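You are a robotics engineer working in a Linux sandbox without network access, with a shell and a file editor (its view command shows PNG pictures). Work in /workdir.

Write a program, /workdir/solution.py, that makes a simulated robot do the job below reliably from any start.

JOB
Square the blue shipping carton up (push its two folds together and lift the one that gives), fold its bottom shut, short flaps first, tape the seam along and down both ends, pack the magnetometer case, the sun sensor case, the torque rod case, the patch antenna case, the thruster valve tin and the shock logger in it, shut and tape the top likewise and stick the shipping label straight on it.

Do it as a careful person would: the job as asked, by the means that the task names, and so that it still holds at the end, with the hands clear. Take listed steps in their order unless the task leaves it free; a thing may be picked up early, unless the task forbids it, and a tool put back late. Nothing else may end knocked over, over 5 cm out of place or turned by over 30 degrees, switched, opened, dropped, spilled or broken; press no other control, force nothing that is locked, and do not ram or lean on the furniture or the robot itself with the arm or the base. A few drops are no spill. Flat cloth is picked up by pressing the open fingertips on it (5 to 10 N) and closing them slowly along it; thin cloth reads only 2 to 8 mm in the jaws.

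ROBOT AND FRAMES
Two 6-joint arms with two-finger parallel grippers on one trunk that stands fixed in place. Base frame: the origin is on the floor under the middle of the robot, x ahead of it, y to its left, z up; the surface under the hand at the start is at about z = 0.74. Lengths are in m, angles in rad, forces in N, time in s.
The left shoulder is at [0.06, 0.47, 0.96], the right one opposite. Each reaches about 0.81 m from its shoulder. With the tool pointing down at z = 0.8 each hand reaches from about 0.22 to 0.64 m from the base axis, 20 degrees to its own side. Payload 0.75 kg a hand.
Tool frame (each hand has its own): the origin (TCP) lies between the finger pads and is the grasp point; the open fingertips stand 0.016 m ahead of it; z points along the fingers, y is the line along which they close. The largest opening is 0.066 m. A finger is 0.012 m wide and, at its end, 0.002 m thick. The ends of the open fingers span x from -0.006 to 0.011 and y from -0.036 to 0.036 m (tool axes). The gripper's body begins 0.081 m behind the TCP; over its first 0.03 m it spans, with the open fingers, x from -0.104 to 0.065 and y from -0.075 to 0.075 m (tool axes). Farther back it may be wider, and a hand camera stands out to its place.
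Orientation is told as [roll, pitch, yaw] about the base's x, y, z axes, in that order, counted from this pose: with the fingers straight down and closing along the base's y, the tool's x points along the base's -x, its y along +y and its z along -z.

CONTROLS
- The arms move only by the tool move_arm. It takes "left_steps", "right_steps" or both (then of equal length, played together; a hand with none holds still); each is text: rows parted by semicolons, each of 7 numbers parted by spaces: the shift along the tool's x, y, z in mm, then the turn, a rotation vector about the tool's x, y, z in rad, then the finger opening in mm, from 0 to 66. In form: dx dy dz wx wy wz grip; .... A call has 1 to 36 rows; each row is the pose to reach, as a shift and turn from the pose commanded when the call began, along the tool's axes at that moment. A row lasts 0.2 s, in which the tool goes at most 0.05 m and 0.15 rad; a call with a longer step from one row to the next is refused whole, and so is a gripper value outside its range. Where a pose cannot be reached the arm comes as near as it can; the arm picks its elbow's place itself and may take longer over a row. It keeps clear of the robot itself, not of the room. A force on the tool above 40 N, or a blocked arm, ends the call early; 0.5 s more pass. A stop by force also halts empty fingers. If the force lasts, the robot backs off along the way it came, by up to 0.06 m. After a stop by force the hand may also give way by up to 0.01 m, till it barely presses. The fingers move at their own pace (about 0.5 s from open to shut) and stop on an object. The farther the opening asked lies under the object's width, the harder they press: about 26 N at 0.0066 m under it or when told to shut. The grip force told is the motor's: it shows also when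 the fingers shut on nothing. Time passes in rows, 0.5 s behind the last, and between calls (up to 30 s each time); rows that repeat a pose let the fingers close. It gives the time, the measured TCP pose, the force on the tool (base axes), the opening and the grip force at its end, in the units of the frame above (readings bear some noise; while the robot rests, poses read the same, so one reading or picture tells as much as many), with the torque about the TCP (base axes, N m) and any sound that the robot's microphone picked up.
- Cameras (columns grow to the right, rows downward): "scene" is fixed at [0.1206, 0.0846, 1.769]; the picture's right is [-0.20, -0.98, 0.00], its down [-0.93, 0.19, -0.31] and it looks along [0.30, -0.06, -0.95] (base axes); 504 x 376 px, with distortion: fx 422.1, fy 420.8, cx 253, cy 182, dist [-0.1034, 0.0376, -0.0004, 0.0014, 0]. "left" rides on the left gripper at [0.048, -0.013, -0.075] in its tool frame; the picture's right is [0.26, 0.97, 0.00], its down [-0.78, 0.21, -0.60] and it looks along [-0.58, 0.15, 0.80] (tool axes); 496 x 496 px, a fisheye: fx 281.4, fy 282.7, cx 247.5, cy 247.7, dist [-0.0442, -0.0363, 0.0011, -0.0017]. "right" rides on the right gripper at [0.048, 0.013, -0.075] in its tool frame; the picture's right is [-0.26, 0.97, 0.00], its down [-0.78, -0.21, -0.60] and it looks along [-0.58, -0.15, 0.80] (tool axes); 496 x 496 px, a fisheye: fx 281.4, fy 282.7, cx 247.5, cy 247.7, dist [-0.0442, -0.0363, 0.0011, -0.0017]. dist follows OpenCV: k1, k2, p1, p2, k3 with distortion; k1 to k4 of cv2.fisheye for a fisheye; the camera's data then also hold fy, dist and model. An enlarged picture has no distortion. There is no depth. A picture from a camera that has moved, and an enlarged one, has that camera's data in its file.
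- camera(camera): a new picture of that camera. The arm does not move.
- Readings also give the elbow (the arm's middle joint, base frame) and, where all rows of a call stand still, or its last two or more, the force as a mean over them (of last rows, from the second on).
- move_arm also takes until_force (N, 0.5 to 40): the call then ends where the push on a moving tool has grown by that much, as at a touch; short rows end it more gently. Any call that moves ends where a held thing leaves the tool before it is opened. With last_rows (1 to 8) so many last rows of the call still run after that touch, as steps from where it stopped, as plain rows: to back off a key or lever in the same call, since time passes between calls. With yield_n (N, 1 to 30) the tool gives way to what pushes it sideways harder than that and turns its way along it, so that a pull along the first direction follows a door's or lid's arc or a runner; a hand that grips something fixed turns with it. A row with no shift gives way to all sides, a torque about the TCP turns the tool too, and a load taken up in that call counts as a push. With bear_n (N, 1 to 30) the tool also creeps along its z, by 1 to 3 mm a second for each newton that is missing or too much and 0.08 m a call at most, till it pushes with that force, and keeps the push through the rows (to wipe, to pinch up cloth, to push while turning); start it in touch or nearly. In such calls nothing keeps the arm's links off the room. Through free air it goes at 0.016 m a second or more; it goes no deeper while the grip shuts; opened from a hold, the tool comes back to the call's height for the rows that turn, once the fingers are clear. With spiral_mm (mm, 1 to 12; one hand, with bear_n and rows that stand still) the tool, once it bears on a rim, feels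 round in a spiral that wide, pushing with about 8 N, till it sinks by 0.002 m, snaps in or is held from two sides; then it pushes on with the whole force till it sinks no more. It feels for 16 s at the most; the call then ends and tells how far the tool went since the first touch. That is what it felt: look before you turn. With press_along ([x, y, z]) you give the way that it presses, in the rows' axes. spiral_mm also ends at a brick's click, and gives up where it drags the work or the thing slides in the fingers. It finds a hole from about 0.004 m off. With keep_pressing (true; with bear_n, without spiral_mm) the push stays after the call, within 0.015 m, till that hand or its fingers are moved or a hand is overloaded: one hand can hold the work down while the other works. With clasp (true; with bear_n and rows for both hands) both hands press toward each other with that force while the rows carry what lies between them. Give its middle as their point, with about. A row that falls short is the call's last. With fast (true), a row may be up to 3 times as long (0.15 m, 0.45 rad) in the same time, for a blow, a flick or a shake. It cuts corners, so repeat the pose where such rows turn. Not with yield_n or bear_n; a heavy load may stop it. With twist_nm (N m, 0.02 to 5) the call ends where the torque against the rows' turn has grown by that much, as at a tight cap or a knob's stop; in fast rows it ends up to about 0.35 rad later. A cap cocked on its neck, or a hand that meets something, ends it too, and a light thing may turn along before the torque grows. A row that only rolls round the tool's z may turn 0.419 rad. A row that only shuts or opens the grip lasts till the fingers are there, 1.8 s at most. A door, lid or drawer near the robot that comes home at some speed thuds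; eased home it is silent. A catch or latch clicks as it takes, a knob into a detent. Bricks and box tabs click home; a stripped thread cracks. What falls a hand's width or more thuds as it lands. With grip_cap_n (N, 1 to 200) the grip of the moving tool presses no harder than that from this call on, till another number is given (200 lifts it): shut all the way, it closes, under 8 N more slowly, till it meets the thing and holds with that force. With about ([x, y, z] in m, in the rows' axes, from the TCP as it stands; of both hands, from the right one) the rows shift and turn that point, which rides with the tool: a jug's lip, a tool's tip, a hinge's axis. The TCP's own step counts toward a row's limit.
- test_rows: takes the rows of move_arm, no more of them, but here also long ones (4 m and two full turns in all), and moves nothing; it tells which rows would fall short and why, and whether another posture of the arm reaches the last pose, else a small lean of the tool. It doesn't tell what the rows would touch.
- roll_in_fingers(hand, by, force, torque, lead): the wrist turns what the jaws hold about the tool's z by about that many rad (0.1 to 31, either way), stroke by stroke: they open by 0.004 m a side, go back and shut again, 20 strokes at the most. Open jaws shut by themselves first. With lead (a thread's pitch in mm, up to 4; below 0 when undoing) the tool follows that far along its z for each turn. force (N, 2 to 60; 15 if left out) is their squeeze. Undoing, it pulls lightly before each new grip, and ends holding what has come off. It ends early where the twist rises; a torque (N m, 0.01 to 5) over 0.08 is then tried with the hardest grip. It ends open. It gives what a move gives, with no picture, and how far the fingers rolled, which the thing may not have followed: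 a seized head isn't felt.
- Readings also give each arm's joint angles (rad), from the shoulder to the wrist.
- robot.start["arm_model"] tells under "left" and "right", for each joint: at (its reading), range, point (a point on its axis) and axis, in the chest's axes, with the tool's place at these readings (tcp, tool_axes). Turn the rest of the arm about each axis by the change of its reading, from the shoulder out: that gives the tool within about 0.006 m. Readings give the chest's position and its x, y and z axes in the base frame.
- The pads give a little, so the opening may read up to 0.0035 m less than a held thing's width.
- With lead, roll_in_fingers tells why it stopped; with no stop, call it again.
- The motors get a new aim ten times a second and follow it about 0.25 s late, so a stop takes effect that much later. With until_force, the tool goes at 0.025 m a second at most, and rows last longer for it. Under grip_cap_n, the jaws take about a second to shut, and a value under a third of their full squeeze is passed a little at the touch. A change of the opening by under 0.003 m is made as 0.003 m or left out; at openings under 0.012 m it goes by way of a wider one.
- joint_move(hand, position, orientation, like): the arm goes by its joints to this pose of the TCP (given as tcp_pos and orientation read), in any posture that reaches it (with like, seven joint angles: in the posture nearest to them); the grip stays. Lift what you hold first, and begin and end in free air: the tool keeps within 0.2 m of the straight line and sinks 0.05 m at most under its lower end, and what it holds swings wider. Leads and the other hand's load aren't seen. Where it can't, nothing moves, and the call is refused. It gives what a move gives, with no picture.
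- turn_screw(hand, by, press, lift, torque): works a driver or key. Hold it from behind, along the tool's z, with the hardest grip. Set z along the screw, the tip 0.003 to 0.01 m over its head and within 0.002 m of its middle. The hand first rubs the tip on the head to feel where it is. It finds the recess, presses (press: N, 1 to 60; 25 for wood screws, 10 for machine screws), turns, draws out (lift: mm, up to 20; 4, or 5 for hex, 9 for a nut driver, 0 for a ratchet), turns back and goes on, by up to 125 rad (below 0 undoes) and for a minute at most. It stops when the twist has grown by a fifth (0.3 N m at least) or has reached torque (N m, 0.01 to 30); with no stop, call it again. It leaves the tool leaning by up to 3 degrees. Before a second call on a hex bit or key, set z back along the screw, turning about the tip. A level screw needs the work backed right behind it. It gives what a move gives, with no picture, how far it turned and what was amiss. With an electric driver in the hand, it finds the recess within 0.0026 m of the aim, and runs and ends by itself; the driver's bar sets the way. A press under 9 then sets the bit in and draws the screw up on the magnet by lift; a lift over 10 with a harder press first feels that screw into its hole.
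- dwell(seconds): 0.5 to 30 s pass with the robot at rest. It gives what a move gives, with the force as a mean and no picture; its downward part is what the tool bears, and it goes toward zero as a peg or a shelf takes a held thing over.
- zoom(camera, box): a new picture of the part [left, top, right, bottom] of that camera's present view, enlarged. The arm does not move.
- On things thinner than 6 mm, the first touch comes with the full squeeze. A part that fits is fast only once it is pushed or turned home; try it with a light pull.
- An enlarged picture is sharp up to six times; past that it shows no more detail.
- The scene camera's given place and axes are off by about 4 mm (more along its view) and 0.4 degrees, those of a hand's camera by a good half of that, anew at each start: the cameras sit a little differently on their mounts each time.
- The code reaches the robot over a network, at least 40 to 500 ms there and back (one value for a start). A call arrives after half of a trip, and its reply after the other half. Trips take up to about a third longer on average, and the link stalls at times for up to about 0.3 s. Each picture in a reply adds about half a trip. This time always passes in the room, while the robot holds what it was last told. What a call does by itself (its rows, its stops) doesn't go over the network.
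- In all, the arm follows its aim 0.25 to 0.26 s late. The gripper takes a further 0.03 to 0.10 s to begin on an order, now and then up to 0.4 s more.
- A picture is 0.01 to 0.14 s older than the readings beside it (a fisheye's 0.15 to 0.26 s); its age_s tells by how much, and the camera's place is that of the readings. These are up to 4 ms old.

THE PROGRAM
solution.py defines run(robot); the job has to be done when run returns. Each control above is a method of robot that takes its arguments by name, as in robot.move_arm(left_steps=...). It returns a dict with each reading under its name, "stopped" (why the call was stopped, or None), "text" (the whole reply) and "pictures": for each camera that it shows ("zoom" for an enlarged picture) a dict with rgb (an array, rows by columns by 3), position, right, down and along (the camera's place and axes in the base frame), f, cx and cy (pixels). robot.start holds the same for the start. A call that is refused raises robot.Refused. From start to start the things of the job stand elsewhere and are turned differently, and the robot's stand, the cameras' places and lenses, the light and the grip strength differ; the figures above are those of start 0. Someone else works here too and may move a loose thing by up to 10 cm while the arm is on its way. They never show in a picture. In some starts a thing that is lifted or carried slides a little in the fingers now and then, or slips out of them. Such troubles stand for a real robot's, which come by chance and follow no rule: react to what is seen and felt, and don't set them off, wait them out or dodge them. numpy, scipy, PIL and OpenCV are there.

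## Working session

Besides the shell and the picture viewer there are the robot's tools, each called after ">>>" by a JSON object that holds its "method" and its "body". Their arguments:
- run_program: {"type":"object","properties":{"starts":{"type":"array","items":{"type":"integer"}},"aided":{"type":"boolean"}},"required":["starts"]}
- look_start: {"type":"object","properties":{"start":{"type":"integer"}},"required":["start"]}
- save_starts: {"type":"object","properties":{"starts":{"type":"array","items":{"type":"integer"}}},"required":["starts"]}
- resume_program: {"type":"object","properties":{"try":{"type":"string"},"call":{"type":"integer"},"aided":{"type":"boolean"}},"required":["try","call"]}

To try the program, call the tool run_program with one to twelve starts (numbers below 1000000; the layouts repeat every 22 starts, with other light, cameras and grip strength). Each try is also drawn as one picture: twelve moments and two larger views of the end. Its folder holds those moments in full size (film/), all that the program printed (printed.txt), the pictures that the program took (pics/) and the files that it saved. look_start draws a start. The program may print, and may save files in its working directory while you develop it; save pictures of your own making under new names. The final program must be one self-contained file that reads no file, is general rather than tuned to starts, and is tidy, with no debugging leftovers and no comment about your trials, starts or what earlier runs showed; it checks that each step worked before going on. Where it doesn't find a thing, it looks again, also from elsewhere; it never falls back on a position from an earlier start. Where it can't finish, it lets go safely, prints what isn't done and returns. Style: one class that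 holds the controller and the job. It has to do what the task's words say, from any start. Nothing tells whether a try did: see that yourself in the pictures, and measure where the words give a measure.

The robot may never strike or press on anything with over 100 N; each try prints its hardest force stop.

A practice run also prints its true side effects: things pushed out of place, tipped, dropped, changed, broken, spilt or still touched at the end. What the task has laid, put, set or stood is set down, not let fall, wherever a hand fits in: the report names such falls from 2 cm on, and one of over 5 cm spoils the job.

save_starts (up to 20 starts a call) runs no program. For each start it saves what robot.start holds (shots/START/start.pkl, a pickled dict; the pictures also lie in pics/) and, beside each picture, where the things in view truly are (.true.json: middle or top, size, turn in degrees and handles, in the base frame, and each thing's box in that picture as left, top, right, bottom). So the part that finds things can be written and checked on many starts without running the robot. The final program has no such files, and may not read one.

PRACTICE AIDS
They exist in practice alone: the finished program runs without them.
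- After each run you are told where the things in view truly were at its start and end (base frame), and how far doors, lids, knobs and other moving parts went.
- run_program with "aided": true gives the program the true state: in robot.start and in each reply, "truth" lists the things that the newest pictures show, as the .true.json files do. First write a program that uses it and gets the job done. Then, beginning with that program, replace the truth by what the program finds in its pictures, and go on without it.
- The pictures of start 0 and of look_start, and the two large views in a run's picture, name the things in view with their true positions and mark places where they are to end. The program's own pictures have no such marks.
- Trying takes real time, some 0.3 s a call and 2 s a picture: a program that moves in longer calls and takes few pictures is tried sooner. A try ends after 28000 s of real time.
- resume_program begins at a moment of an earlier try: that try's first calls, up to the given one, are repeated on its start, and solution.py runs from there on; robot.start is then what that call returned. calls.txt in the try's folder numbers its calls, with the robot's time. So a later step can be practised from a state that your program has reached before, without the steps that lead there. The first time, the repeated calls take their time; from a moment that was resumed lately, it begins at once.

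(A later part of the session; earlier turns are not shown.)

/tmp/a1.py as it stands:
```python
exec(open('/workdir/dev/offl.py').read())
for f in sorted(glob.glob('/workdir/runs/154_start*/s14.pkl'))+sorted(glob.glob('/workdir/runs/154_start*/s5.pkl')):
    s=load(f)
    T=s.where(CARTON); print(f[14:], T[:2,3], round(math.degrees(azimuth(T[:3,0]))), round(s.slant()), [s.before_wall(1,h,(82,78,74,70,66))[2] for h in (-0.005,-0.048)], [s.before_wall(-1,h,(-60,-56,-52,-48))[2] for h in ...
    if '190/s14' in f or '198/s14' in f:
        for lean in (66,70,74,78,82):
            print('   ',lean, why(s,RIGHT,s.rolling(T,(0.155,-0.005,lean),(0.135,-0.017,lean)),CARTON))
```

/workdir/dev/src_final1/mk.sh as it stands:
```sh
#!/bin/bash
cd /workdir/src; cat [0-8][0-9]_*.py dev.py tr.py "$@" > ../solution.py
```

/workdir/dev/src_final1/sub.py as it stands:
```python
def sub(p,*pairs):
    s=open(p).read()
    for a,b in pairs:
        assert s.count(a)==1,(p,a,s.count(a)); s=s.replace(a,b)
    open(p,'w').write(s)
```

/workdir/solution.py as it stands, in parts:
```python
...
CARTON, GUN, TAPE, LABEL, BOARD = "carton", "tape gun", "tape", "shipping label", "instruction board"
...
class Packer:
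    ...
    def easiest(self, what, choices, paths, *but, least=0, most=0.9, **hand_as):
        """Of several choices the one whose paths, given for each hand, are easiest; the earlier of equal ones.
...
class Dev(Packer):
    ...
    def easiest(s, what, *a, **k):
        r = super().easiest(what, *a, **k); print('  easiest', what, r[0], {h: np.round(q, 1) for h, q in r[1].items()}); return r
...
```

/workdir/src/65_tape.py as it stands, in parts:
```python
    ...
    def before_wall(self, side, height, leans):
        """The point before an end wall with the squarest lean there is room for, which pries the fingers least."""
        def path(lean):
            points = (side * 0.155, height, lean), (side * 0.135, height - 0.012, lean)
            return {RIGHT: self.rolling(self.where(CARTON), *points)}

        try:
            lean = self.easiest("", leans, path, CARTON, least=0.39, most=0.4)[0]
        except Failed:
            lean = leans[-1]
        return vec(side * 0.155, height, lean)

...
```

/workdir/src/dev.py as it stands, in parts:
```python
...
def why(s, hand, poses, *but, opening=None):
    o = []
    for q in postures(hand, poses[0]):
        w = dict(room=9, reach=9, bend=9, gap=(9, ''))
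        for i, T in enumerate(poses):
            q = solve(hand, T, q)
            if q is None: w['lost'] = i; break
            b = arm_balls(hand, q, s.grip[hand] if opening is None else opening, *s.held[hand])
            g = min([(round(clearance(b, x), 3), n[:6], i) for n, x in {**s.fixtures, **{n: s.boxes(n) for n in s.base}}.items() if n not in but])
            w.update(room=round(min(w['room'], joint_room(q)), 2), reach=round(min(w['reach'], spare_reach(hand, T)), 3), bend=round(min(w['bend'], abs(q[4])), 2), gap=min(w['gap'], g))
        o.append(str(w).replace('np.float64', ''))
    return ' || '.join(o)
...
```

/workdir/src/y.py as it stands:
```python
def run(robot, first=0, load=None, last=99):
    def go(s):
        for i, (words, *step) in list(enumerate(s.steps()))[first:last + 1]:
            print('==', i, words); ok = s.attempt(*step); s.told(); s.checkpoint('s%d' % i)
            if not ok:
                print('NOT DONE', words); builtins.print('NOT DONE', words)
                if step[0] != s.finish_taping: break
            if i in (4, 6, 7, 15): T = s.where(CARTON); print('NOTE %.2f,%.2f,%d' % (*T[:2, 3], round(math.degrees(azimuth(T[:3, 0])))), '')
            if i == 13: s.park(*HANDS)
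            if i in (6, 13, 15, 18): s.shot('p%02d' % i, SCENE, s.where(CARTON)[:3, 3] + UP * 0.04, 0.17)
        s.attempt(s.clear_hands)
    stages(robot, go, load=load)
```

```bash
cd /workdir/src; cat > /tmp/e3.py <<'E'
from sub import sub
sub('65_tape.py',('height - 0.012, lean)','height - 0.005, lean)'),('CARTON, least=0.39, most=0.4)[0]','CARTON, least=0.39, most=0.4, laden=False)[0]'))
E
PYTHONPATH=. python3 /tmp/e3.py; cd ..;  python3 /tmp/a1.py | sed 's/np.float64//g' | grep -v "^   "; cd src; ./mk.sh y.py
```

```text
154_start189/s14.pkl [ 0.348 -0.126] 143 42 [(78.0), (66.0)] [(-60.0), (-60.0)]
154_start190/s14.pkl [ 0.325 -0.072] 145 42 [(74.0), (66.0)] [(-60.0), (-60.0)]
154_start191/s14.pkl [ 0.353 -0.127] 145 43 [(78.0), (66.0)] [(-56.0), (-60.0)]
154_start192/s14.pkl [ 0.35  -0.131] 142 42 [(78.0), (66.0)] [(-60.0), (-60.0)]
154_start193/s14.pkl [ 0.347 -0.125] 143 42 [(78.0), (66.0)] [(-56.0), (-60.0)]
154_start194/s14.pkl [ 0.348 -0.133] 142 41 [(78.0), (66.0)] [(-60.0), (-60.0)]
154_start195/s14.pkl [ 0.347 -0.132] 142 41 [(78.0), (66.0)] [(-60.0), (-60.0)]
154_start196/s14.pkl [ 0.35  -0.131] 143 44 [(78.0), (66.0)] [(-60.0), (-60.0)]
154_start197/s14.pkl [ 0.348 -0.132] 143 43 [(78.0), (66.0)] [(-60.0), (-60.0)]
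154_start198/s14.pkl [ 0.346 -0.133] 142 43 [(78.0), (66.0)] [(-60.0), (-60.0)]
154_start199/s14.pkl [ 0.347 -0.125] 143 42 [(78.0), (66.0)] [(-60.0), (-60.0)]
154_start200/s14.pkl [ 0.327 -0.097] 151 45 [(66.0), (66.0)] [(-52.0), (-52.0)]
154_start189/s5.pkl [ 0.348 -0.143] 137 45 [(82.0), (82.0)] [(-60.0), (-60.0)]
154_start190/s5.pkl [ 0.326 -0.052] 149 45 [(66.0), (66.0)] [(-56.0), (-52.0)]
154_start191/s5.pkl [ 0.324 -0.109] 145 42 [(70.0), (70.0)] [(-60.0), (-60.0)]
154_start192/s5.pkl [ 0.354 -0.14 ] 139 44 [(82.0), (82.0)] [(-60.0), (-60.0)]
154_start193/s5.pkl [ 0.351 -0.134] 139 44 [(82.0), (82.0)] [(-60.0), (-60.0)]
154_start194/s5.pkl [ 0.353 -0.148] 137 45 [(82.0), (82.0)] [(-60.0), (-60.0)]
154_start195/s5.pkl [ 0.325 -0.121] 140 44 [(82.0), (82.0)] [(-60.0), (-60.0)]
154_start196/s5.pkl [ 0.35  -0.144] 139 45 [(82.0), (82.0)] [(-60.0), (-60.0)]
154_start197/s5.pkl [ 0.347 -0.151] 136 45 [(82.0), (82.0)] [(-60.0), (-60.0)]
154_start198/s5.pkl [ 0.35  -0.148] 137 43 [(82.0), (82.0)] [(-60.0), (-60.0)]
154_start199/s5.pkl [ 0.353 -0.137] 139 49 [(82.0), (82.0)] [(-60.0), (-60.0)]
154_start200/s5.pkl [ 0.323 -0.112] 148 44 [(66.0), (66.0)] [(-60.0), (-60.0)]
```

```bash
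cd /workdir/src; cat > /tmp/e3.py <<'E'
from sub import sub
sub('65_tape.py',('most=0.4, laden=False)[0]','most=0.4, laden=roll_hangs_low)[0]'),
('''        try:
            lean = self.easiest("", leans, path, CARTON''','''        roll_hangs_low = side < 0
        try:
            lean = self.easiest("", leans, path, CARTON'''))
E
PYTHONPATH=. python3 /tmp/e3.py; cd ..;  python3 /tmp/a1.py | sed 's/np.float64//g' | grep -v "^   " | head -12; cd src; ./mk.sh y.py; python3 -c "exec(open('/workdir/solution.py').read())"
```

```text
154_start189/s14.pkl [ 0.348 -0.126] 143 42 [(78.0), (66.0)] [(-56.0), (-60.0)]
154_start190/s14.pkl [ 0.325 -0.072] 145 42 [(74.0), (66.0)] [(-56.0), (-60.0)]
154_start191/s14.pkl [ 0.353 -0.127] 145 43 [(78.0), (66.0)] [(-48.0), (-56.0)]
154_start192/s14.pkl [ 0.35  -0.131] 142 42 [(78.0), (66.0)] [(-56.0), (-60.0)]
154_start193/s14.pkl [ 0.347 -0.125] 143 42 [(78.0), (66.0)] [(-56.0), (-60.0)]
154_start194/s14.pkl [ 0.348 -0.133] 142 41 [(78.0), (66.0)] [(-56.0), (-60.0)]
154_start195/s14.pkl [ 0.347 -0.132] 142 41 [(78.0), (66.0)] [(-48.0), (-60.0)]
154_start196/s14.pkl [ 0.35  -0.131] 143 44 [(78.0), (66.0)] [(-48.0), (-60.0)]
154_start197/s14.pkl [ 0.348 -0.132] 143 43 [(78.0), (66.0)] [(-56.0), (-60.0)]
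154_start198/s14.pkl [ 0.346 -0.133] 142 43 [(78.0), (66.0)] [(-48.0), (-52.0)]
154_start199/s14.pkl [ 0.347 -0.125] 143 42 [(78.0), (66.0)] [(-56.0), (-60.0)]
154_start200/s14.pkl [ 0.327 -0.097] 151 45 [(66.0), (66.0)] [(-52.0), (-52.0)]
```

>>> {"method": "run_program", "body": {"starts": [208,198,156,175,147,227,1061,214,215,216,217,218]}}

```text
start 208: the program ran to its end; ended at 1710 s after 648 calls; force stops 0; side effects: none; picture: runs/160_start208/film.png
truly, at the start (base frame, m): blue shipping carton middle [0.355, -0.074, 0.742], turned -84.0 degrees; magnetometer case middle [0.652, -0.114, 0.754], turned -83.0 degrees; blue shipping carton inside top [0.311, -0.079, 0.828], turned -84.0 degrees; sun sensor case middle [0.372, 0.159, 0.753], turned -116.0 degrees; torque rod case middle [0.545, 0.074, 0.754], turned -58.0 degrees; patch antenna case middle [0.473, 0.323, 0.751], turned 87.0 degrees; thruster valve tin middle [0.65, 0.142, 0.756], turned 45.0 degrees; shock logger middle [0.539, 0.188, 0.75], turned -88.0 degrees; shipping label middle [0.681, -0.489, 0.815], turned -106.0 degrees; blue shipping carton left wall middle [0.352, -0.039, 0.749], turned to 2.0 degrees (shut 90.0, open 0.0); blue shipping carton left top flap middle [0.441, -0.03, 0.749], turned to 0.0 degrees (shut 90.0, open 0.0); blue shipping carton left bottom flap middle [0.262, -0.049, 0.749], turned to 0.0 degrees (shut 90.0, open 0.0); blue shipping carton back wall middle [0.374, -0.243, 0.752], turned to 178.0 degrees (shut 90.0, open 0.0); blue shipping carton front bottom flap middle [0.262, -0.084, 0.742], turned to 0.0 degrees (shut 90.0, open 0.0); blue shipping carton back bottom flap middle [0.28, -0.253, 0.752], turned to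 0.0 degrees (shut 90.0, open 0.0); blue shipping carton front top flap middle [0.449, -0.064, 0.742], turned to 0.0 degrees (shut 90.0, open 0.0)
truly, at the end (base frame, m): blue shipping carton middle [0.406, -0.07, 0.792], turned -38.0 degrees; magnetometer case middle [0.432, -0.158, 0.761], turned -43.0 degrees; blue shipping carton inside top [0.352, -0.138, 0.748], turned -38.0 degrees; sun sensor case middle [0.373, -0.1, 0.758], turned 141.0 degrees; torque rod case middle [0.382, -0.202, 0.761], turned 143.0 degrees; patch antenna case middle [0.313, -0.056, 0.758], turned 57.0 degrees; thruster valve tin middle [0.312, -0.152, 0.762], turned 46.0 degrees; shock logger middle [0.27, -0.112, 0.757], turned 143.0 degrees; shipping label middle [0.326, -0.168, 0.845], turned 52.0 degrees; red tape gun middle [0.438, -0.487, 0.769], turned 15.0 degrees
truly, parts that move: blue shipping carton left wall turns from 90 (shut) to 0 (open) degrees: 2 at the start, 2 to 92.1 on the way, 90.8 at the end; blue shipping carton left top flap turns from 90 (shut) to 0 (open) degrees: 0 at the start, 0 to 143.6 on the way, 89.9 at the end; blue shipping carton left bottom flap turns from 90 (shut) to 0 (open) degrees: 0 at the start, 0 to 148 on the way, 89.7 at the end; blue shipping carton back wall turns from 90 (shut) to 0 (open) degrees: 178 at the start, 45 to 178 on the way, 89.2 at the end; blue shipping carton front bottom flap turns from 90 (shut) to 0 (open) degrees: 0 at the start, 0 to 90.3 on the way, 90 at the end; blue shipping carton back bottom flap turns from 90 (shut) to 0 (open) degrees: 0 at the start, 0 to 90.3 on the way, 90 at the end; blue shipping carton front top flap turns from 90 (shut) to 0 (open) degrees: 0 at the start, -0.1 to 90.3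 on the way, 90.2 at the end; blue shipping carton back top flap turns from 90 (shut) to 0 (open) degrees: 0 at the start, -1.4 to 90.3 on the way, 90 at the end

start 198: the program ran to its end; ended at 1495 s after 611 calls; force stops 0; side effects: none; picture: runs/160_start198/film.png
truly, at the start (base frame, m): blue shipping carton middle [0.391, -0.018, 0.742], turned -96.0 degrees; magnetometer case middle [0.532, 0.235, 0.754], turned -41.0 degrees; blue shipping carton inside top [0.346, -0.013, 0.828], turned -96.0 degrees; sun sensor case middle [0.585, 0.082, 0.753], turned 87.0 degrees; torque rod case middle [0.401, 0.359, 0.754], turned -23.0 degrees; patch antenna case middle [0.442, 0.157, 0.751], turned 100.0 degrees; thruster valve tin middle [0.304, 0.316, 0.756], turned 8.0 degrees; shock logger middle [0.334, 0.212, 0.75], turned 44.0 degrees; shipping label middle [0.658, -0.363, 0.815], turned -92.0 degrees; blue shipping carton back wall middle [0.374, -0.187, 0.752], turned to 178.0 degrees (shut 90.0, open 0.0); blue shipping carton back bottom flap middle [0.28, -0.177, 0.752], turned to 0.0 degrees (shut 90.0, open 0.0); blue shipping carton front bottom flap middle [0.297, -0.008, 0.742], turned to 0.0 degrees (shut 90.0, open 0.0); blue shipping carton back top flap middle [0.467, -0.196, 0.752], turned to 0.0 degrees (shut 90.0, open 0.0); blue shipping carton left bottom flap middle [0.305, 0.026, 0.749], turned to 0.0 degrees (shut 90.0, open 0.0); blue shipping carton left wall middle [0.394, 0.017, 0.749], turned to 2.0 degrees (shut 90.0, open 0.0); blue shipping carton front top flap middle [0.484, -0.027, 0.742], turned to 0.0 degrees (shut 90.0, open 0.0)
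truly, at the end (base frame, m): blue shipping carton middle [0.405, -0.067, 0.792], turned -36.0 degrees; magnetometer case middle [0.435, -0.15, 0.761], turned 141.0 degrees; blue shipping carton inside top [0.355, -0.138, 0.748], turned -36.0 degrees; torque rod case middle [0.383, -0.198, 0.761], turned 146.0 degrees; patch antenna case middle [0.312, -0.058, 0.758], turned 59.0 degrees; thruster valve tin middle [0.316, -0.155, 0.762], turned 60.0 degrees; shock logger middle [0.267, -0.113, 0.757], turned -41.0 degrees; shipping label middle [0.325, -0.167, 0.845], turned 54.0 degrees
truly, parts that move: blue shipping carton back wall turns from 90 (shut) to 0 (open) degrees: 178 at the start, 45 to 178 on the way, 89 at the end; blue shipping carton back bottom flap turns from 90 (shut) to 0 (open) degrees: 0 at the start, -0.6 to 90.3 on the way, 90 at the end; blue shipping carton front bottom flap turns from 90 (shut) to 0 (open) degrees: 0 at the start, 0 to 90.3 on the way, 90 at the end; blue shipping carton back top flap turns from 90 (shut) to 0 (open) degrees: 0 at the start, -1.2 to 90.3 on the way, 89.9 at the end; blue shipping carton left bottom flap turns from 90 (shut) to 0 (open) degrees: 0 at the start, 0 to 151.2 on the way, 89.7 at the end; blue shipping carton left wall turns from 90 (shut) to 0 (open) degrees: 2 at the start, 2 to 92.1 on the way, 91 at the end; blue shipping carton front top flap turns from 90 (shut) to 0 (open) degrees: 0 at the start, -0.6 to 90.3 on the way, 90.2 at the end; blue shipping carton left top flap turns from 90 (shut) to 0 (open) degrees: 0 at the start, 0 to 143.6 on the way, 89.9 at the end

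start 156: the program ran to its end; ended at 1705 s after 690 calls; force stops 0; side effects: none; picture: runs/160_start156/film.png
truly, at the start (base frame, m): blue shipping carton middle [0.418, 0.073, 0.742], turned -103.0 degrees; magnetometer case middle [0.372, 0.307, 0.754], turned 64.0 degrees; blue shipping carton inside top [0.374, 0.082, 0.828], turned -103.0 degrees; sun sensor case middle [0.615, 0.26, 0.753], turned -177.0 degrees; torque rod case middle [0.668, 0.43, 0.754], turned -19.0 degrees; patch antenna case middle [0.534, 0.287, 0.751], turned 175.0 degrees; thruster valve tin middle [0.454, 0.323, 0.756], turned -95.0 degrees; shock logger middle [0.411, 0.509, 0.75], turned -163.0 degrees; shipping label middle [0.696, -0.346, 0.815], turned -66.0 degrees; blue shipping carton back bottom flap middle [0.288, -0.072, 0.752], turned to 0.0 degrees (shut 90.0, open 0.0); blue shipping carton front bottom flap middle [0.326, 0.093, 0.742], turned to 0.0 degrees (shut 90.0, open 0.0); blue shipping carton back wall middle [0.38, -0.093, 0.752], turned to 178.0 degrees (shut 90.0, open 0.0); blue shipping carton left bottom flap middle [0.338, 0.127, 0.749], turned to 0.0 degrees (shut 90.0, open 0.0); blue shipping carton left wall middle [0.426, 0.107, 0.749], turned to 2.0 degrees (shut 90.0, open 0.0); blue shipping carton back top flap middle [0.471, -0.114, 0.752], turned to 0.0 degrees (shut 90.0, open 0.0); blue shipping carton front top flap middle [0.509, 0.052, 0.742], turned to 0.0 degrees (shut 90.0, open 0.0)
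truly, at the end (base frame, m): blue shipping carton middle [0.375, -0.023, 0.792], turned -31.0 degrees; magnetometer case middle [0.41, -0.104, 0.761], turned 146.0 degrees; torque rod case middle [0.365, -0.158, 0.761], turned -30.0 degrees; thruster valve tin middle [0.295, -0.121, 0.761], turned -45.0 degrees; shock logger middle [0.247, -0.082, 0.757], turned 151.0 degrees; shipping label middle [0.306, -0.131, 0.846], turned 59.0 degrees
truly, parts that move: blue shipping carton back bottom flap turns from 90 (shut) to 0 (open) degrees: 0 at the start, -0.9 to 90.3 on the way, 90 at the end; blue shipping carton front bottom flap turns from 90 (shut) to 0 (open) degrees: 0 at the start, 0 to 90.3 on the way, 90 at the end; blue shipping carton back wall turns from 90 (shut) to 0 (open) degrees: 178 at the start, 45 to 178 on the way, 89.3 at the end; blue shipping carton left bottom flap turns from 90 (shut) to 0 (open) degrees: 0 at the start, 0 to 148.7 on the way, 89.8 at the end; blue shipping carton left wall turns from 90 (shut) to 0 (open) degrees: 2 at the start, 2 to 92.1 on the way, 90.7 at the end; blue shipping carton back top flap turns from 90 (shut) to 0 (open) degrees: 0 at the start, -1.8 to 90.3 on the way, 89.6 at the end; blue shipping carton front top flap turns from 90 (shut) to 0 (open) degrees: 0 at the start, -0.3 to 90.3 on the way, 90.2 at the end; blue shipping carton left top flap turns from 90 (shut) to 0 (open) degrees: 0 at the start, 0 to 143.6 on the way, 89.9 at the end

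start 175: the program ran to its end; ended at 1794 s after 654 calls; force stops 0; side effects: none; picture: runs/160_start175/film.png
truly, at the start (base frame, m): magnetometer case middle [0.417, 0.339, 0.754], turned -151.0 degrees; blue shipping carton inside top [0.406, -0.053, 0.828], turned -106.0 degrees; sun sensor case middle [0.548, 0.326, 0.753], turned 133.0 degrees; torque rod case middle [0.59, 0.104, 0.754], turned -58.0 degrees; patch antenna case middle [0.491, 0.129, 0.751], turned 123.0 degrees; thruster valve tin middle [0.309, 0.13, 0.756], turned 179.0 degrees; shock logger middle [0.399, 0.216, 0.75], turned 135.0 degrees; shipping label middle [0.776, -0.412, 0.815], turned -110.0 degrees; blue shipping carton back bottom flap middle [0.311, -0.202, 0.752], turned to 0.0 degrees (shut 90.0, open 0.0); blue shipping carton front bottom flap middle [0.359, -0.039, 0.742], turned to 0.0 degrees (shut 90.0, open 0.0); blue shipping carton back wall middle [0.401, -0.229, 0.752], turned to 178.0 degrees (shut 90.0, open 0.0); blue shipping carton left bottom flap middle [0.373, -0.007, 0.749], turned to 0.0 degrees (shut 90.0, open 0.0); blue shipping carton left wall middle [0.459, -0.032, 0.749], turned to 2.0 degrees (shut 90.0, open 0.0); blue shipping carton back top flap middle [0.491, -0.255, 0.752], turned to 0.0 degrees (shut 90.0, open 0.0); blue shipping carton front top flap middle [0.539, -0.092, 0.742], turned to 0.0 degrees (shut 90.0, open 0.0); blue shipping carton left top flap middle [0.545, -0.057, 0.749], turned to 0.0 degrees (shut 90.0, open 0.0)
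truly, at the end (base frame, m): blue shipping carton middle [0.4, -0.061, 0.792], turned -38.0 degrees; magnetometer case middle [0.429, -0.146, 0.761], turned 138.0 degrees; blue shipping carton inside top [0.347, -0.13, 0.748], turned -38.0 degrees; sun sensor case middle [0.368, -0.096, 0.758], turned -38.0 degrees; torque rod case middle [0.374, -0.194, 0.761], turned -36.0 degrees; patch antenna case middle [0.301, -0.048, 0.758], turned 146.0 degrees; thruster valve tin middle [0.312, -0.152, 0.759], turned -130.0 degrees; shock logger middle [0.26, -0.109, 0.757], turned -37.0 degrees; shipping label middle [0.32, -0.158, 0.845], turned 52.0 degrees; red tape gun middle [0.424, -0.505, 0.769], turned -25.0 degrees
truly, parts that move: blue shipping carton back bottom flap turns from 90 (shut) to 0 (open) degrees: 0 at the start, -0.3 to 90.3 on the way, 90 at the end; blue shipping carton front bottom flap turns from 90 (shut) to 0 (open) degrees: 0 at the start, -0.9 to 90.3 on the way, 90 at the end; blue shipping carton back wall turns from 90 (shut) to 0 (open) degrees: 178 at the start, 45 to 178 on the way, 89.2 at the end; blue shipping carton left bottom flap turns from 90 (shut) to 0 (open) degrees: 0 at the start, 0 to 150.4 on the way, 89.8 at the end; blue shipping carton left wall turns from 90 (shut) to 0 (open) degrees: 2 at the start, 2 to 92.1 on the way, 90.8 at the end; blue shipping carton back top flap turns from 90 (shut) to 0 (open) degrees: 0 at the start, -2.1 to 90.3 on the way, 89.9 at the end; blue shipping carton front top flap turns from 90 (shut) to 0 (open) degrees: 0 at the start, -0.5 to 90.3 on the way, 90.2 at the end; blue shipping carton left top flap turns from 90 (shut) to 0 (open) degrees: 0 at the start, 0 to 143.6 on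 the way, 89.9 at the end

start 147: the program ran to its end; ended at 1662 s after 692 calls; force stops 0; side effects: none; picture: runs/160_start147/film.png
truly, at the start (base frame, m): blue shipping carton middle [0.405, 0.02, 0.742], turned -92.0 degrees; magnetometer case middle [0.405, 0.212, 0.754], turned -92.0 degrees; blue shipping carton inside top [0.36, 0.021, 0.828], turned -92.0 degrees; sun sensor case middle [0.32, 0.285, 0.753], turned -23.0 degrees; torque rod case middle [0.588, 0.131, 0.754], turned -102.0 degrees; patch antenna case middle [0.434, 0.302, 0.751], turned -161.0 degrees; thruster valve tin middle [0.58, 0.308, 0.756], turned -88.0 degrees; shock logger middle [0.387, 0.394, 0.75], turned 103.0 degrees; shipping label middle [0.674, -0.364, 0.815], turned -60.0 degrees; blue shipping carton front bottom flap middle [0.311, 0.023, 0.742], turned to 0.0 degrees (shut 90.0, open 0.0); blue shipping carton left bottom flap middle [0.316, 0.058, 0.749], turned to 0.0 degrees (shut 90.0, open 0.0); blue shipping carton left wall middle [0.406, 0.055, 0.749], turned to 2.0 degrees (shut 90.0, open 0.0); blue shipping carton back bottom flap middle [0.306, -0.147, 0.752], turned to 0.0 degrees (shut 90.0, open 0.0); blue shipping carton back wall middle [0.4, -0.15, 0.752], turned to 178.0 degrees (shut 90.0, open 0.0); blue shipping carton front top flap middle [0.499, 0.017, 0.742], turned to 0.0 degrees (shut 90.0, open 0.0); blue shipping carton left top flap middle [0.496, 0.052, 0.749], turned to 0.0 degrees (shut 90.0, open 0.0)
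truly, at the end (base frame, m): blue shipping carton middle [0.401, -0.064, 0.792], turned -37.0 degrees; magnetometer case middle [0.428, -0.145, 0.761], turned -40.0 degrees; blue shipping carton inside top [0.349, -0.134, 0.748], turned -37.0 degrees; sun sensor case middle [0.363, -0.092, 0.759], turned -35.0 degrees; torque rod case middle [0.375, -0.196, 0.761], turned -33.0 degrees; patch antenna case middle [0.301, -0.05, 0.758], turned -121.0 degrees; thruster valve tin middle [0.312, -0.155, 0.761], turned -33.0 degrees; shock logger middle [0.259, -0.109, 0.757], turned -36.0 degrees; shipping label middle [0.324, -0.165, 0.845], turned 54.0 degrees
truly, parts that move: blue shipping carton front bottom flap turns from 90 (shut) to 0 (open) degrees: 0 at the start, 0 to 90.3 on the way, 90 at the end; blue shipping carton left bottom flap turns from 90 (shut) to 0 (open) degrees: 0 at the start, 0 to 150.6 on the way, 89.7 at the end; blue shipping carton left wall turns from 90 (shut) to 0 (open) degrees: 2 at the start, 2 to 92.1 on the way, 90.7 at the end; blue shipping carton back bottom flap turns from 90 (shut) to 0 (open) degrees: 0 at the start, 0 to 90.3 on the way, 90 at the end; blue shipping carton back wall turns from 90 (shut) to 0 (open) degrees: 178 at the start, 45 to 178 on the way, 89.3 at the end; blue shipping carton front top flap turns from 90 (shut) to 0 (open) degrees: 0 at the start, 0 to 90.3 on the way, 90.2 at the end; blue shipping carton left top flap turns from 90 (shut) to 0 (open) degrees: 0 at the start, 0 to 143.6 on the way, 89.9 at the end; blue shipping carton back top flap turns from 90 (shut) to 0 (open) degrees: 0 at the start, -0.6 to 90.3 on the way, 89.9 at the end

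start 227: the program ran to its end; ended at 1653 s after 667 calls; force stops 0; side effects: none; picture: runs/160_start227/film.png
truly, at the start (base frame, m): blue shipping carton middle [0.379, 0.074, 0.742], turned -55.0 degrees; magnetometer case middle [0.307, 0.267, 0.754], turned -166.0 degrees; blue shipping carton inside top [0.342, 0.048, 0.828], turned -55.0 degrees; sun sensor case middle [0.552, 0.356, 0.753], turned 92.0 degrees; torque rod case middle [0.553, 0.222, 0.754], turned 79.0 degrees; patch antenna case middle [0.644, 0.179, 0.751], turned -129.0 degrees; thruster valve tin middle [0.355, 0.476, 0.756], turned 112.0 degrees; shock logger middle [0.287, 0.362, 0.75], turned 60.0 degrees; shipping label middle [0.67, -0.312, 0.815], turned -101.0 degrees; blue shipping carton left bottom flap middle [0.285, 0.051, 0.749], turned to 0.0 degrees (shut 90.0, open 0.0); blue shipping carton front bottom flap middle [0.301, 0.02, 0.742], turned to 0.0 degrees (shut 90.0, open 0.0); blue shipping carton left wall middle [0.359, 0.103, 0.749], turned to 2.0 degrees (shut 90.0, open 0.0); blue shipping carton back bottom flap middle [0.398, -0.119, 0.752], turned to 0.0 degrees (shut 90.0, open 0.0); blue shipping carton back wall middle [0.475, -0.066, 0.752], turned to 178.0 degrees (shut 90.0, open 0.0); blue shipping carton left top flap middle [0.433, 0.154, 0.749], turned to 0.0 degrees (shut 90.0, open 0.0); blue shipping carton front top flap middle [0.456, 0.127, 0.742], turned to 0.0 degrees (shut 90.0, open 0.0)
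truly, at the end (base frame, m): blue shipping carton middle [0.39, -0.061, 0.792], turned -39.0 degrees; magnetometer case middle [0.416, -0.148, 0.761], turned 138.0 degrees; blue shipping carton inside top [0.336, -0.129, 0.748], turned -39.0 degrees; sun sensor case middle [0.356, -0.095, 0.758], turned -40.0 degrees; torque rod case middle [0.366, -0.195, 0.761], turned 149.0 degrees; patch antenna case middle [0.298, -0.047, 0.758], turned 51.0 degrees; thruster valve tin middle [0.303, -0.154, 0.759], turned 174.0 degrees; shock logger middle [0.267, -0.105, 0.757], turned -43.0 degrees; shipping label middle [0.309, -0.155, 0.846], turned 50.0 degrees
truly, parts that move: blue shipping carton left bottom flap turns from 90 (shut) to 0 (open) degrees: 0 at the start, 0 to 150.3 on the way, 89.8 at the end; blue shipping carton front bottom flap turns from 90 (shut) to 0 (open) degrees: 0 at the start, 0 to 90.3 on the way, 90 at the end; blue shipping carton left wall turns from 90 (shut) to 0 (open) degrees: 2 at the start, 2 to 92.1 on the way, 90.6 at the end; blue shipping carton back bottom flap turns from 90 (shut) to 0 (open) degrees: 0 at the start, -0.2 to 90.3 on the way, 90 at the end; blue shipping carton back wall turns from 90 (shut) to 0 (open) degrees: 178 at the start, 45 to 178 on the way, 89.4 at the end; blue shipping carton left top flap turns from 90 (shut) to 0 (open) degrees: 0 at the start, 0 to 143.6 on the way, 89.9 at the end; blue shipping carton front top flap turns from 90 (shut) to 0 (open) degrees: 0 at the start, -2.5 to 90.3 on the way, 90.2 at the end; blue shipping carton back top flap turns from 90 (shut) to 0 (open) degrees: 0 at the start, -1.1 to 90.3 on the way, 89.9 at the end

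start 1061: the program ran to its end; ended at 1491 s after 618 calls; force stops 0; side effects: none; picture: runs/160_start1061/film.png
truly, at the start (base frame, m): blue shipping carton middle [0.358, 0.023, 0.742], turned -89.0 degrees; magnetometer case middle [0.479, 0.206, 0.754], turned -82.0 degrees; blue shipping carton inside top [0.314, 0.022, 0.828], turned -89.0 degrees; sun sensor case middle [0.447, 0.359, 0.753], turned 106.0 degrees; torque rod case middle [0.589, 0.176, 0.754], turned -20.0 degrees; patch antenna case middle [0.486, 0.456, 0.751], turned 139.0 degrees; thruster valve tin middle [0.39, 0.237, 0.756], turned 4.0 degrees; shock logger middle [0.347, 0.336, 0.75], turned 145.0 degrees; shipping label middle [0.727, -0.324, 0.815], turned -91.0 degrees; blue shipping carton left wall middle [0.357, 0.058, 0.749], turned to 2.0 degrees (shut 90.0, open 0.0); blue shipping carton left bottom flap middle [0.268, 0.056, 0.749], turned to 0.0 degrees (shut 90.0, open 0.0); blue shipping carton front bottom flap middle [0.264, 0.021, 0.742], turned to 0.0 degrees (shut 90.0, open 0.0); blue shipping carton left top flap middle [0.447, 0.06, 0.749], turned to 0.0 degrees (shut 90.0, open 0.0); blue shipping carton front top flap middle [0.452, 0.025, 0.742], turned to 0.0 degrees (shut 90.0, open 0.0); blue shipping carton back wall middle [0.362, -0.147, 0.752], turned to 178.0 degrees (shut 90.0, open 0.0); blue shipping carton back bottom flap middle [0.268, -0.149, 0.752], turned to 0.0 degrees (shut 90.0, open 0.0)
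truly, at the end (base frame, m): blue shipping carton middle [0.399, -0.07, 0.792], turned -39.0 degrees; magnetometer case middle [0.424, -0.153, 0.761], turned -42.0 degrees; blue shipping carton inside top [0.345, -0.138, 0.748], turned -39.0 degrees; sun sensor case middle [0.365, -0.101, 0.758], turned -38.0 degrees; torque rod case middle [0.371, -0.202, 0.761], turned -39.0 degrees; patch antenna case middle [0.303, -0.054, 0.758], turned 57.0 degrees; thruster valve tin middle [0.31, -0.158, 0.761], turned 172.0 degrees; shock logger middle [0.255, -0.108, 0.757], turned 136.0 degrees; shipping label middle [0.318, -0.168, 0.846], turned 51.0 degrees
truly, parts that move: blue shipping carton left wall turns from 90 (shut) to 0 (open) degrees: 2 at the start, 2 to 92.1 on the way, 90.8 at the end; blue shipping carton left bottom flap turns from 90 (shut) to 0 (open) degrees: 0 at the start, 0 to 148.7 on the way, 89.7 at the end; blue shipping carton front bottom flap turns from 90 (shut) to 0 (open) degrees: 0 at the start, 0 to 90.3 on the way, 90 at the end; blue shipping carton left top flap turns from 90 (shut) to 0 (open) degrees: 0 at the start, 0 to 143.6 on the way, 89.9 at the end; blue shipping carton front top flap turns from 90 (shut) to 0 (open) degrees: 0 at the start, 0 to 90.3 on the way, 90.2 at the end; blue shipping carton back wall turns from 90 (shut) to 0 (open) degrees: 178 at the start, 45 to 178 on the way, 89.2 at the end; blue shipping carton back bottom flap turns from 90 (shut) to 0 (open) degrees: 0 at the start, -0.2 to 90.3 on the way, 90 at the end; blue shipping carton back top flap turns from 90 (shut) to 0 (open) degrees: 0 at the start, -1 to 90.3 on the way, 90 at the end

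start 214: the program ran to its end; ended at 1580 s after 622 calls; force stops 0; side effects: none; picture: runs/160_start214/film.png
truly, at the start (base frame, m): blue shipping carton middle [0.419, -0.099, 0.742], turned -82.0 degrees; magnetometer case middle [0.435, 0.313, 0.754], turned -99.0 degrees; blue shipping carton inside top [0.375, -0.105, 0.828], turned -82.0 degrees; sun sensor case middle [0.38, 0.136, 0.753], turned -87.0 degrees; torque rod case middle [0.483, 0.124, 0.754], turned 68.0 degrees; patch antenna case middle [0.617, -0.072, 0.751], turned 44.0 degrees; thruster valve tin middle [0.297, 0.206, 0.756], turned -136.0 degrees; shock logger middle [0.641, 0.111, 0.75], turned 110.0 degrees; shipping label middle [0.647, -0.507, 0.815], turned -89.0 degrees; blue shipping carton back bottom flap middle [0.348, -0.28, 0.752], turned to 0.0 degrees (shut 90.0, open 0.0); blue shipping carton back wall middle [0.441, -0.267, 0.752], turned to 178.0 degrees (shut 90.0, open 0.0); blue shipping carton front bottom flap middle [0.326, -0.111, 0.742], turned to 0.0 degrees (shut 90.0, open 0.0); blue shipping carton left wall middle [0.414, -0.064, 0.749], turned to 2.0 degrees (shut 90.0, open 0.0); blue shipping carton left bottom flap middle [0.325, -0.076, 0.749], turned to 0.0 degrees (shut 90.0, open 0.0); blue shipping carton left top flap middle [0.503, -0.052, 0.749], turned to 0.0 degrees (shut 90.0, open 0.0); blue shipping carton back top flap middle [0.534, -0.255, 0.752], turned to 0.0 degrees (shut 90.0, open 0.0)
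truly, at the end (base frame, m): blue shipping carton middle [0.403, -0.064, 0.792], turned -38.0 degrees; magnetometer case middle [0.431, -0.15, 0.761], turned -42.0 degrees; blue shipping carton inside top [0.35, -0.132, 0.748], turned -38.0 degrees; sun sensor case middle [0.367, -0.095, 0.758], turned 142.0 degrees; torque rod case middle [0.38, -0.199, 0.761], turned 148.0 degrees; thruster valve tin middle [0.313, -0.163, 0.759], turned 45.0 degrees; shock logger middle [0.264, -0.108, 0.757], turned -34.0 degrees; shipping label middle [0.324, -0.16, 0.845], turned 52.0 degrees; red tape gun middle [0.417, -0.594, 0.769], turned 7.0 degrees
truly, parts that move: blue shipping carton back bottom flap turns from 90 (shut) to 0 (open) degrees: 0 at the start, 0 to 90.3 on the way, 90 at the end; blue shipping carton back wall turns from 90 (shut) to 0 (open) degrees: 178 at the start, 45 to 178 on the way, 89.2 at the end; blue shipping carton front bottom flap turns from 90 (shut) to 0 (open) degrees: 0 at the start, 0 to 90.3 on the way, 90 at the end; blue shipping carton left wall turns from 90 (shut) to 0 (open) degrees: 2 at the start, 2 to 92.1 on the way, 90.8 at the end; blue shipping carton left bottom flap turns from 90 (shut) to 0 (open) degrees: 0 at the start, 0 to 148.8 on the way, 89.8 at the end; blue shipping carton left top flap turns from 90 (shut) to 0 (open) degrees: 0 at the start, 0 to 143.6 on the way, 89.9 at the end; blue shipping carton back top flap turns from 90 (shut) to 0 (open) degrees: 0 at the start, -1.1 to 90.3 on the way, 89.9 at the end; blue shipping carton front top flap turns from 90 (shut) to 0 (open) degrees: 0 at the start, -0.3 to 90.3 on the way, 90.2 at the end

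start 215: the program ran to its end; ended at 1634 s after 658 calls; force stops 0; side effects: none; picture: runs/160_start215/film.png
truly, at the start (base frame, m): blue shipping carton middle [0.501, -0.066, 0.742], turned -78.0 degrees; magnetometer case middle [0.482, 0.399, 0.754], turned 148.0 degrees; blue shipping carton inside top [0.457, -0.075, 0.828], turned -78.0 degrees; sun sensor case middle [0.303, 0.098, 0.753], turned -88.0 degrees; torque rod case middle [0.502, 0.192, 0.754], turned 58.0 degrees; patch antenna case middle [0.373, 0.236, 0.751], turned 124.0 degrees; thruster valve tin middle [0.568, 0.302, 0.756], turned -62.0 degrees; shock logger middle [0.382, 0.395, 0.75], turned -60.0 degrees; shipping label middle [0.682, -0.435, 0.815], turned -72.0 degrees; blue shipping carton left bottom flap middle [0.406, -0.051, 0.749], turned to 0.0 degrees (shut 90.0, open 0.0); blue shipping carton front bottom flap middle [0.409, -0.086, 0.742], turned to 0.0 degrees (shut 90.0, open 0.0); blue shipping carton back bottom flap middle [0.444, -0.252, 0.752], turned to 0.0 degrees (shut 90.0, open 0.0); blue shipping carton left wall middle [0.494, -0.032, 0.749], turned to 2.0 degrees (shut 90.0, open 0.0); blue shipping carton back wall middle [0.536, -0.232, 0.752], turned to 178.0 degrees (shut 90.0, open 0.0); blue shipping carton left top flap middle [0.582, -0.013, 0.749], turned to 0.0 degrees (shut 90.0, open 0.0); blue shipping carton front top flap middle [0.593, -0.047, 0.742], turned to 0.0 degrees (shut 90.0, open 0.0)
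truly, at the end (base frame, m): blue shipping carton middle [0.405, -0.061, 0.792], turned -37.0 degrees; magnetometer case middle [0.429, -0.142, 0.761], turned 139.0 degrees; blue shipping carton inside top [0.352, -0.13, 0.748], turned -37.0 degrees; sun sensor case middle [0.366, -0.091, 0.759], turned 142.0 degrees; torque rod case middle [0.383, -0.195, 0.761], turned 149.0 degrees; patch antenna case middle [0.307, -0.043, 0.758], turned 54.0 degrees; thruster valve tin middle [0.317, -0.151, 0.761], turned 168.0 degrees; shock logger middle [0.269, -0.106, 0.757], turned 138.0 degrees; shipping label middle [0.324, -0.158, 0.845], turned 52.0 degrees; red tape gun middle [0.445, -0.493, 0.769], turned 34.0 degrees
truly, parts that move: blue shipping carton left bottom flap turns from 90 (shut) to 0 (open) degrees: 0 at the start, 0 to 150.8 on the way, 89.7 at the end; blue shipping carton front bottom flap turns from 90 (shut) to 0 (open) degrees: 0 at the start, 0 to 90.3 on the way, 90 at the end; blue shipping carton back bottom flap turns from 90 (shut) to 0 (open) degrees: 0 at the start, -0.6 to 90.3 on the way, 90 at the end; blue shipping carton left wall turns from 90 (shut) to 0 (open) degrees: 2 at the start, 2 to 92.1 on the way, 90.7 at the end; blue shipping carton back wall turns from 90 (shut) to 0 (open) degrees: 178 at the start, 45 to 178 on the way, 89.3 at the end; blue shipping carton left top flap turns from 90 (shut) to 0 (open) degrees: 0 at the start, 0 to 143.6 on the way, 89.9 at the end; blue shipping carton front top flap turns from 90 (shut) to 0 (open) degrees: 0 at the start, -0.2 to 90.3 on the way, 90.2 at the end; blue shipping carton back top flap turns from 90 (shut) to 0 (open) degrees: 0 at the start, -0.9 to 90.4 on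 the way, 90 at the end

start 216: the program ran to its end; ended at 1567 s after 614 calls; force stops 0; side effects: none; picture: runs/160_start216/film.png
truly, at the start (base frame, m): blue shipping carton middle [0.393, -0.013, 0.742], turned -91.0 degrees; magnetometer case middle [0.471, 0.161, 0.754], turned -173.0 degrees; blue shipping carton inside top [0.349, -0.012, 0.828], turned -91.0 degrees; sun sensor case middle [0.506, 0.271, 0.753], turned 82.0 degrees; torque rod case middle [0.605, 0.142, 0.754], turned 38.0 degrees; patch antenna case middle [0.33, 0.392, 0.751], turned -32.0 degrees; thruster valve tin middle [0.616, 0.33, 0.756], turned -165.0 degrees; shock logger middle [0.383, 0.209, 0.75], turned -49.0 degrees; shipping label middle [0.769, -0.404, 0.815], turned -67.0 degrees; blue shipping carton back bottom flap middle [0.295, -0.18, 0.752], turned to 0.0 degrees (shut 90.0, open 0.0); blue shipping carton back wall middle [0.389, -0.182, 0.752], turned to 178.0 degrees (shut 90.0, open 0.0); blue shipping carton front bottom flap middle [0.299, -0.011, 0.742], turned to 0.0 degrees (shut 90.0, open 0.0); blue shipping carton left bottom flap middle [0.304, 0.025, 0.749], turned to 0.0 degrees (shut 90.0, open 0.0); blue shipping carton left wall middle [0.394, 0.022, 0.749], turned to 2.0 degrees (shut 90.0, open 0.0); blue shipping carton back top flap middle [0.483, -0.185, 0.752], turned to 0.0 degrees (shut 90.0, open 0.0); blue shipping carton front top flap middle [0.487, -0.015, 0.742], turned to 0.0 degrees (shut 90.0, open 0.0)
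truly, at the end (base frame, m): blue shipping carton middle [0.412, -0.062, 0.792], turned -37.0 degrees; magnetometer case middle [0.442, -0.148, 0.761], turned -40.0 degrees; sun sensor case middle [0.38, -0.096, 0.758], turned -37.0 degrees; patch antenna case middle [0.319, -0.05, 0.758], turned -122.0 degrees; thruster valve tin middle [0.325, -0.149, 0.761], turned 61.0 degrees; shock logger middle [0.277, -0.109, 0.757], turned 145.0 degrees; shipping label middle [0.331, -0.161, 0.845], turned 53.0 degrees
truly, parts that move: blue shipping carton back bottom flap turns from 90 (shut) to 0 (open) degrees: 0 at the start, 0 to 90.3 on the way, 90 at the end; blue shipping carton back wall turns from 90 (shut) to 0 (open) degrees: 178 at the start, 45 to 178 on the way, 89.3 at the end; blue shipping carton front bottom flap turns from 90 (shut) to 0 (open) degrees: 0 at the start, -0.3 to 90.3 on the way, 90 at the end; blue shipping carton left bottom flap turns from 90 (shut) to 0 (open) degrees: 0 at the start, 0 to 149.3 on the way, 89.7 at the end; blue shipping carton left wall turns from 90 (shut) to 0 (open) degrees: 2 at the start, 2 to 92.1 on the way, 90.7 at the end; blue shipping carton back top flap turns from 90 (shut) to 0 (open) degrees: 0 at the start, -1.4 to 90.3 on the way, 90 at the end; blue shipping carton front top flap turns from 90 (shut) to 0 (open) degrees: 0 at the start, 0 to 90.3 on the way, 90.2 at the end; blue shipping carton left top flap turns from 90 (shut) to 0 (open) degrees: 0 at the start, 0 to 143.6 on the way, 89.9 at the end

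start 217: the program ran to its end; ended at 1540 s after 600 calls; force stops 0; side effects: none; picture: runs/160_start217/film.png
truly, at the start (base frame, m): blue shipping carton middle [0.42, 0.055, 0.742], turned -90.0 degrees; magnetometer case middle [0.599, 0.328, 0.754], turned -18.0 degrees; blue shipping carton inside top [0.375, 0.055, 0.828], turned -90.0 degrees; sun sensor case middle [0.32, 0.26, 0.753], turned -2.0 degrees; torque rod case middle [0.616, 0.216, 0.754], turned -130.0 degrees; patch antenna case middle [0.436, 0.402, 0.751], turned 171.0 degrees; thruster valve tin middle [0.58, 0.42, 0.756], turned 146.0 degrees; shock logger middle [0.416, 0.295, 0.75], turned 76.0 degrees; shipping label middle [0.685, -0.35, 0.815], turned -90.0 degrees; blue shipping carton back bottom flap middle [0.326, -0.115, 0.752], turned to 0.0 degrees (shut 90.0, open 0.0); blue shipping carton back wall middle [0.42, -0.115, 0.752], turned to 178.0 degrees (shut 90.0, open 0.0); blue shipping carton front bottom flap middle [0.326, 0.055, 0.742], turned to 0.0 degrees (shut 90.0, open 0.0); blue shipping carton left bottom flap middle [0.33, 0.09, 0.749], turned to 0.0 degrees (shut 90.0, open 0.0); blue shipping carton left wall middle [0.42, 0.09, 0.749], turned to 2.0 degrees (shut 90.0, open 0.0); blue shipping carton back top flap middle [0.514, -0.115, 0.752], turned to 0.0 degrees (shut 90.0, open 0.0); blue shipping carton front top flap middle [0.514, 0.055, 0.742], turned to 0.0 degrees (shut 90.0, open 0.0)
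truly, at the end (base frame, m): blue shipping carton middle [0.4, -0.055, 0.792], turned -37.0 degrees; magnetometer case middle [0.427, -0.139, 0.761], turned -40.0 degrees; blue shipping carton inside top [0.348, -0.124, 0.748], turned -37.0 degrees; sun sensor case middle [0.363, -0.089, 0.758], turned -37.0 degrees; torque rod case middle [0.381, -0.19, 0.761], turned 151.0 degrees; patch antenna case middle [0.298, -0.04, 0.758], turned 148.0 degrees; thruster valve tin middle [0.315, -0.148, 0.759], turned -157.0 degrees; shock logger middle [0.261, -0.1, 0.757], turned -41.0 degrees; shipping label middle [0.323, -0.154, 0.845], turned 53.0 degrees
truly, parts that move: blue shipping carton back bottom flap turns from 90 (shut) to 0 (open) degrees: 0 at the start, -0.3 to 90.3 on the way, 90 at the end; blue shipping carton back wall turns from 90 (shut) to 0 (open) degrees: 178 at the start, 45 to 178 on the way, 89.2 at the end; blue shipping carton front bottom flap turns from 90 (shut) to 0 (open) degrees: 0 at the start, 0 to 90.3 on the way, 90 at the end; blue shipping carton left bottom flap turns from 90 (shut) to 0 (open) degrees: 0 at the start, 0 to 148.8 on the way, 89.8 at the end; blue shipping carton left wall turns from 90 (shut) to 0 (open) degrees: 2 at the start, 2 to 92.1 on the way, 90.8 at the end; blue shipping carton back top flap turns from 90 (shut) to 0 (open) degrees: 0 at the start, -0.5 to 90.3 on the way, 90 at the end; blue shipping carton front top flap turns from 90 (shut) to 0 (open) degrees: 0 at the start, -0.6 to 90.3 on the way, 90.2 at the end; blue shipping carton left top flap turns from 90 (shut) to 0 (open) degrees: 0 at the start, 0 to 143.6 on the way, 89.9 at the end

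start 218: the program ran to its end; ended at 1552 s after 647 calls; force stops 0; side effects: none; picture: runs/160_start218/film.png
truly, at the start (base frame, m): blue shipping carton middle [0.289, 0.018, 0.742], turned -76.0 degrees; magnetometer case middle [0.463, 0.297, 0.754], turned -53.0 degrees; blue shipping carton inside top [0.245, 0.007, 0.828], turned -76.0 degrees; sun sensor case middle [0.333, 0.276, 0.753], turned -154.0 degrees; torque rod case middle [0.591, 0.309, 0.754], turned 17.0 degrees; patch antenna case middle [0.527, 0.196, 0.751], turned -44.0 degrees; thruster valve tin middle [0.522, 0.037, 0.756], turned -171.0 degrees; shock logger middle [0.4, 0.415, 0.75], turned -13.0 degrees; shipping label middle [0.677, -0.356, 0.815], turned -88.0 degrees; blue shipping carton left wall middle [0.28, 0.052, 0.749], turned to 2.0 degrees (shut 90.0, open 0.0); blue shipping carton left bottom flap middle [0.193, 0.031, 0.749], turned to 0.0 degrees (shut 90.0, open 0.0); blue shipping carton front bottom flap middle [0.198, -0.005, 0.742], turned to 0.0 degrees (shut 90.0, open 0.0); blue shipping carton back wall middle [0.33, -0.147, 0.752], turned to 178.0 degrees (shut 90.0, open 0.0); blue shipping carton left top flap middle [0.367, 0.074, 0.749], turned to 0.0 degrees (shut 90.0, open 0.0); blue shipping carton front top flap middle [0.38, 0.041, 0.742], turned to 0.0 degrees (shut 90.0, open 0.0); blue shipping carton back bottom flap middle [0.239, -0.169, 0.752], turned to 0.0 degrees (shut 90.0, open 0.0)
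truly, at the end (base frame, m): blue shipping carton middle [0.399, -0.059, 0.792], turned -37.0 degrees; magnetometer case middle [0.431, -0.143, 0.761], turned 141.0 degrees; blue shipping carton inside top [0.346, -0.128, 0.748], turned -37.0 degrees; sun sensor case middle [0.367, -0.092, 0.758], turned 141.0 degrees; torque rod case middle [0.379, -0.194, 0.761], turned -32.0 degrees; patch antenna case middle [0.309, -0.048, 0.758], turned -123.0 degrees; shock logger middle [0.258, -0.101, 0.757], turned -43.0 degrees; shipping label middle [0.321, -0.159, 0.845], turned 53.0 degrees
truly, parts that move: blue shipping carton left wall turns from 90 (shut) to 0 (open) degrees: 2 at the start, 2 to 92.1 on the way, 90.7 at the end; blue shipping carton left bottom flap turns from 90 (shut) to 0 (open) degrees: 0 at the start, 0 to 149.1 on the way, 89.8 at the end; blue shipping carton front bottom flap turns from 90 (shut) to 0 (open) degrees: 0 at the start, -0.1 to 90.3 on the way, 90 at the end; blue shipping carton back wall turns from 90 (shut) to 0 (open) degrees: 178 at the start, 45 to 178 on the way, 89.3 at the end; blue shipping carton left top flap turns from 90 (shut) to 0 (open) degrees: 0 at the start, 0 to 143.6 on the way, 89.9 at the end; blue shipping carton front top flap turns from 90 (shut) to 0 (open) degrees: 0 at the start, -1.2 to 90.3 on the way, 90.2 at the end; blue shipping carton back bottom flap turns from 90 (shut) to 0 (open) degrees: 0 at the start, -0.9 to 90.3 on the way, 90 at the end; blue shipping carton back top flap turns from 90 (shut) to 0 (open) degrees: 0 at the start, -1.4 to 90.3 on the way, 89.9 at the end
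```

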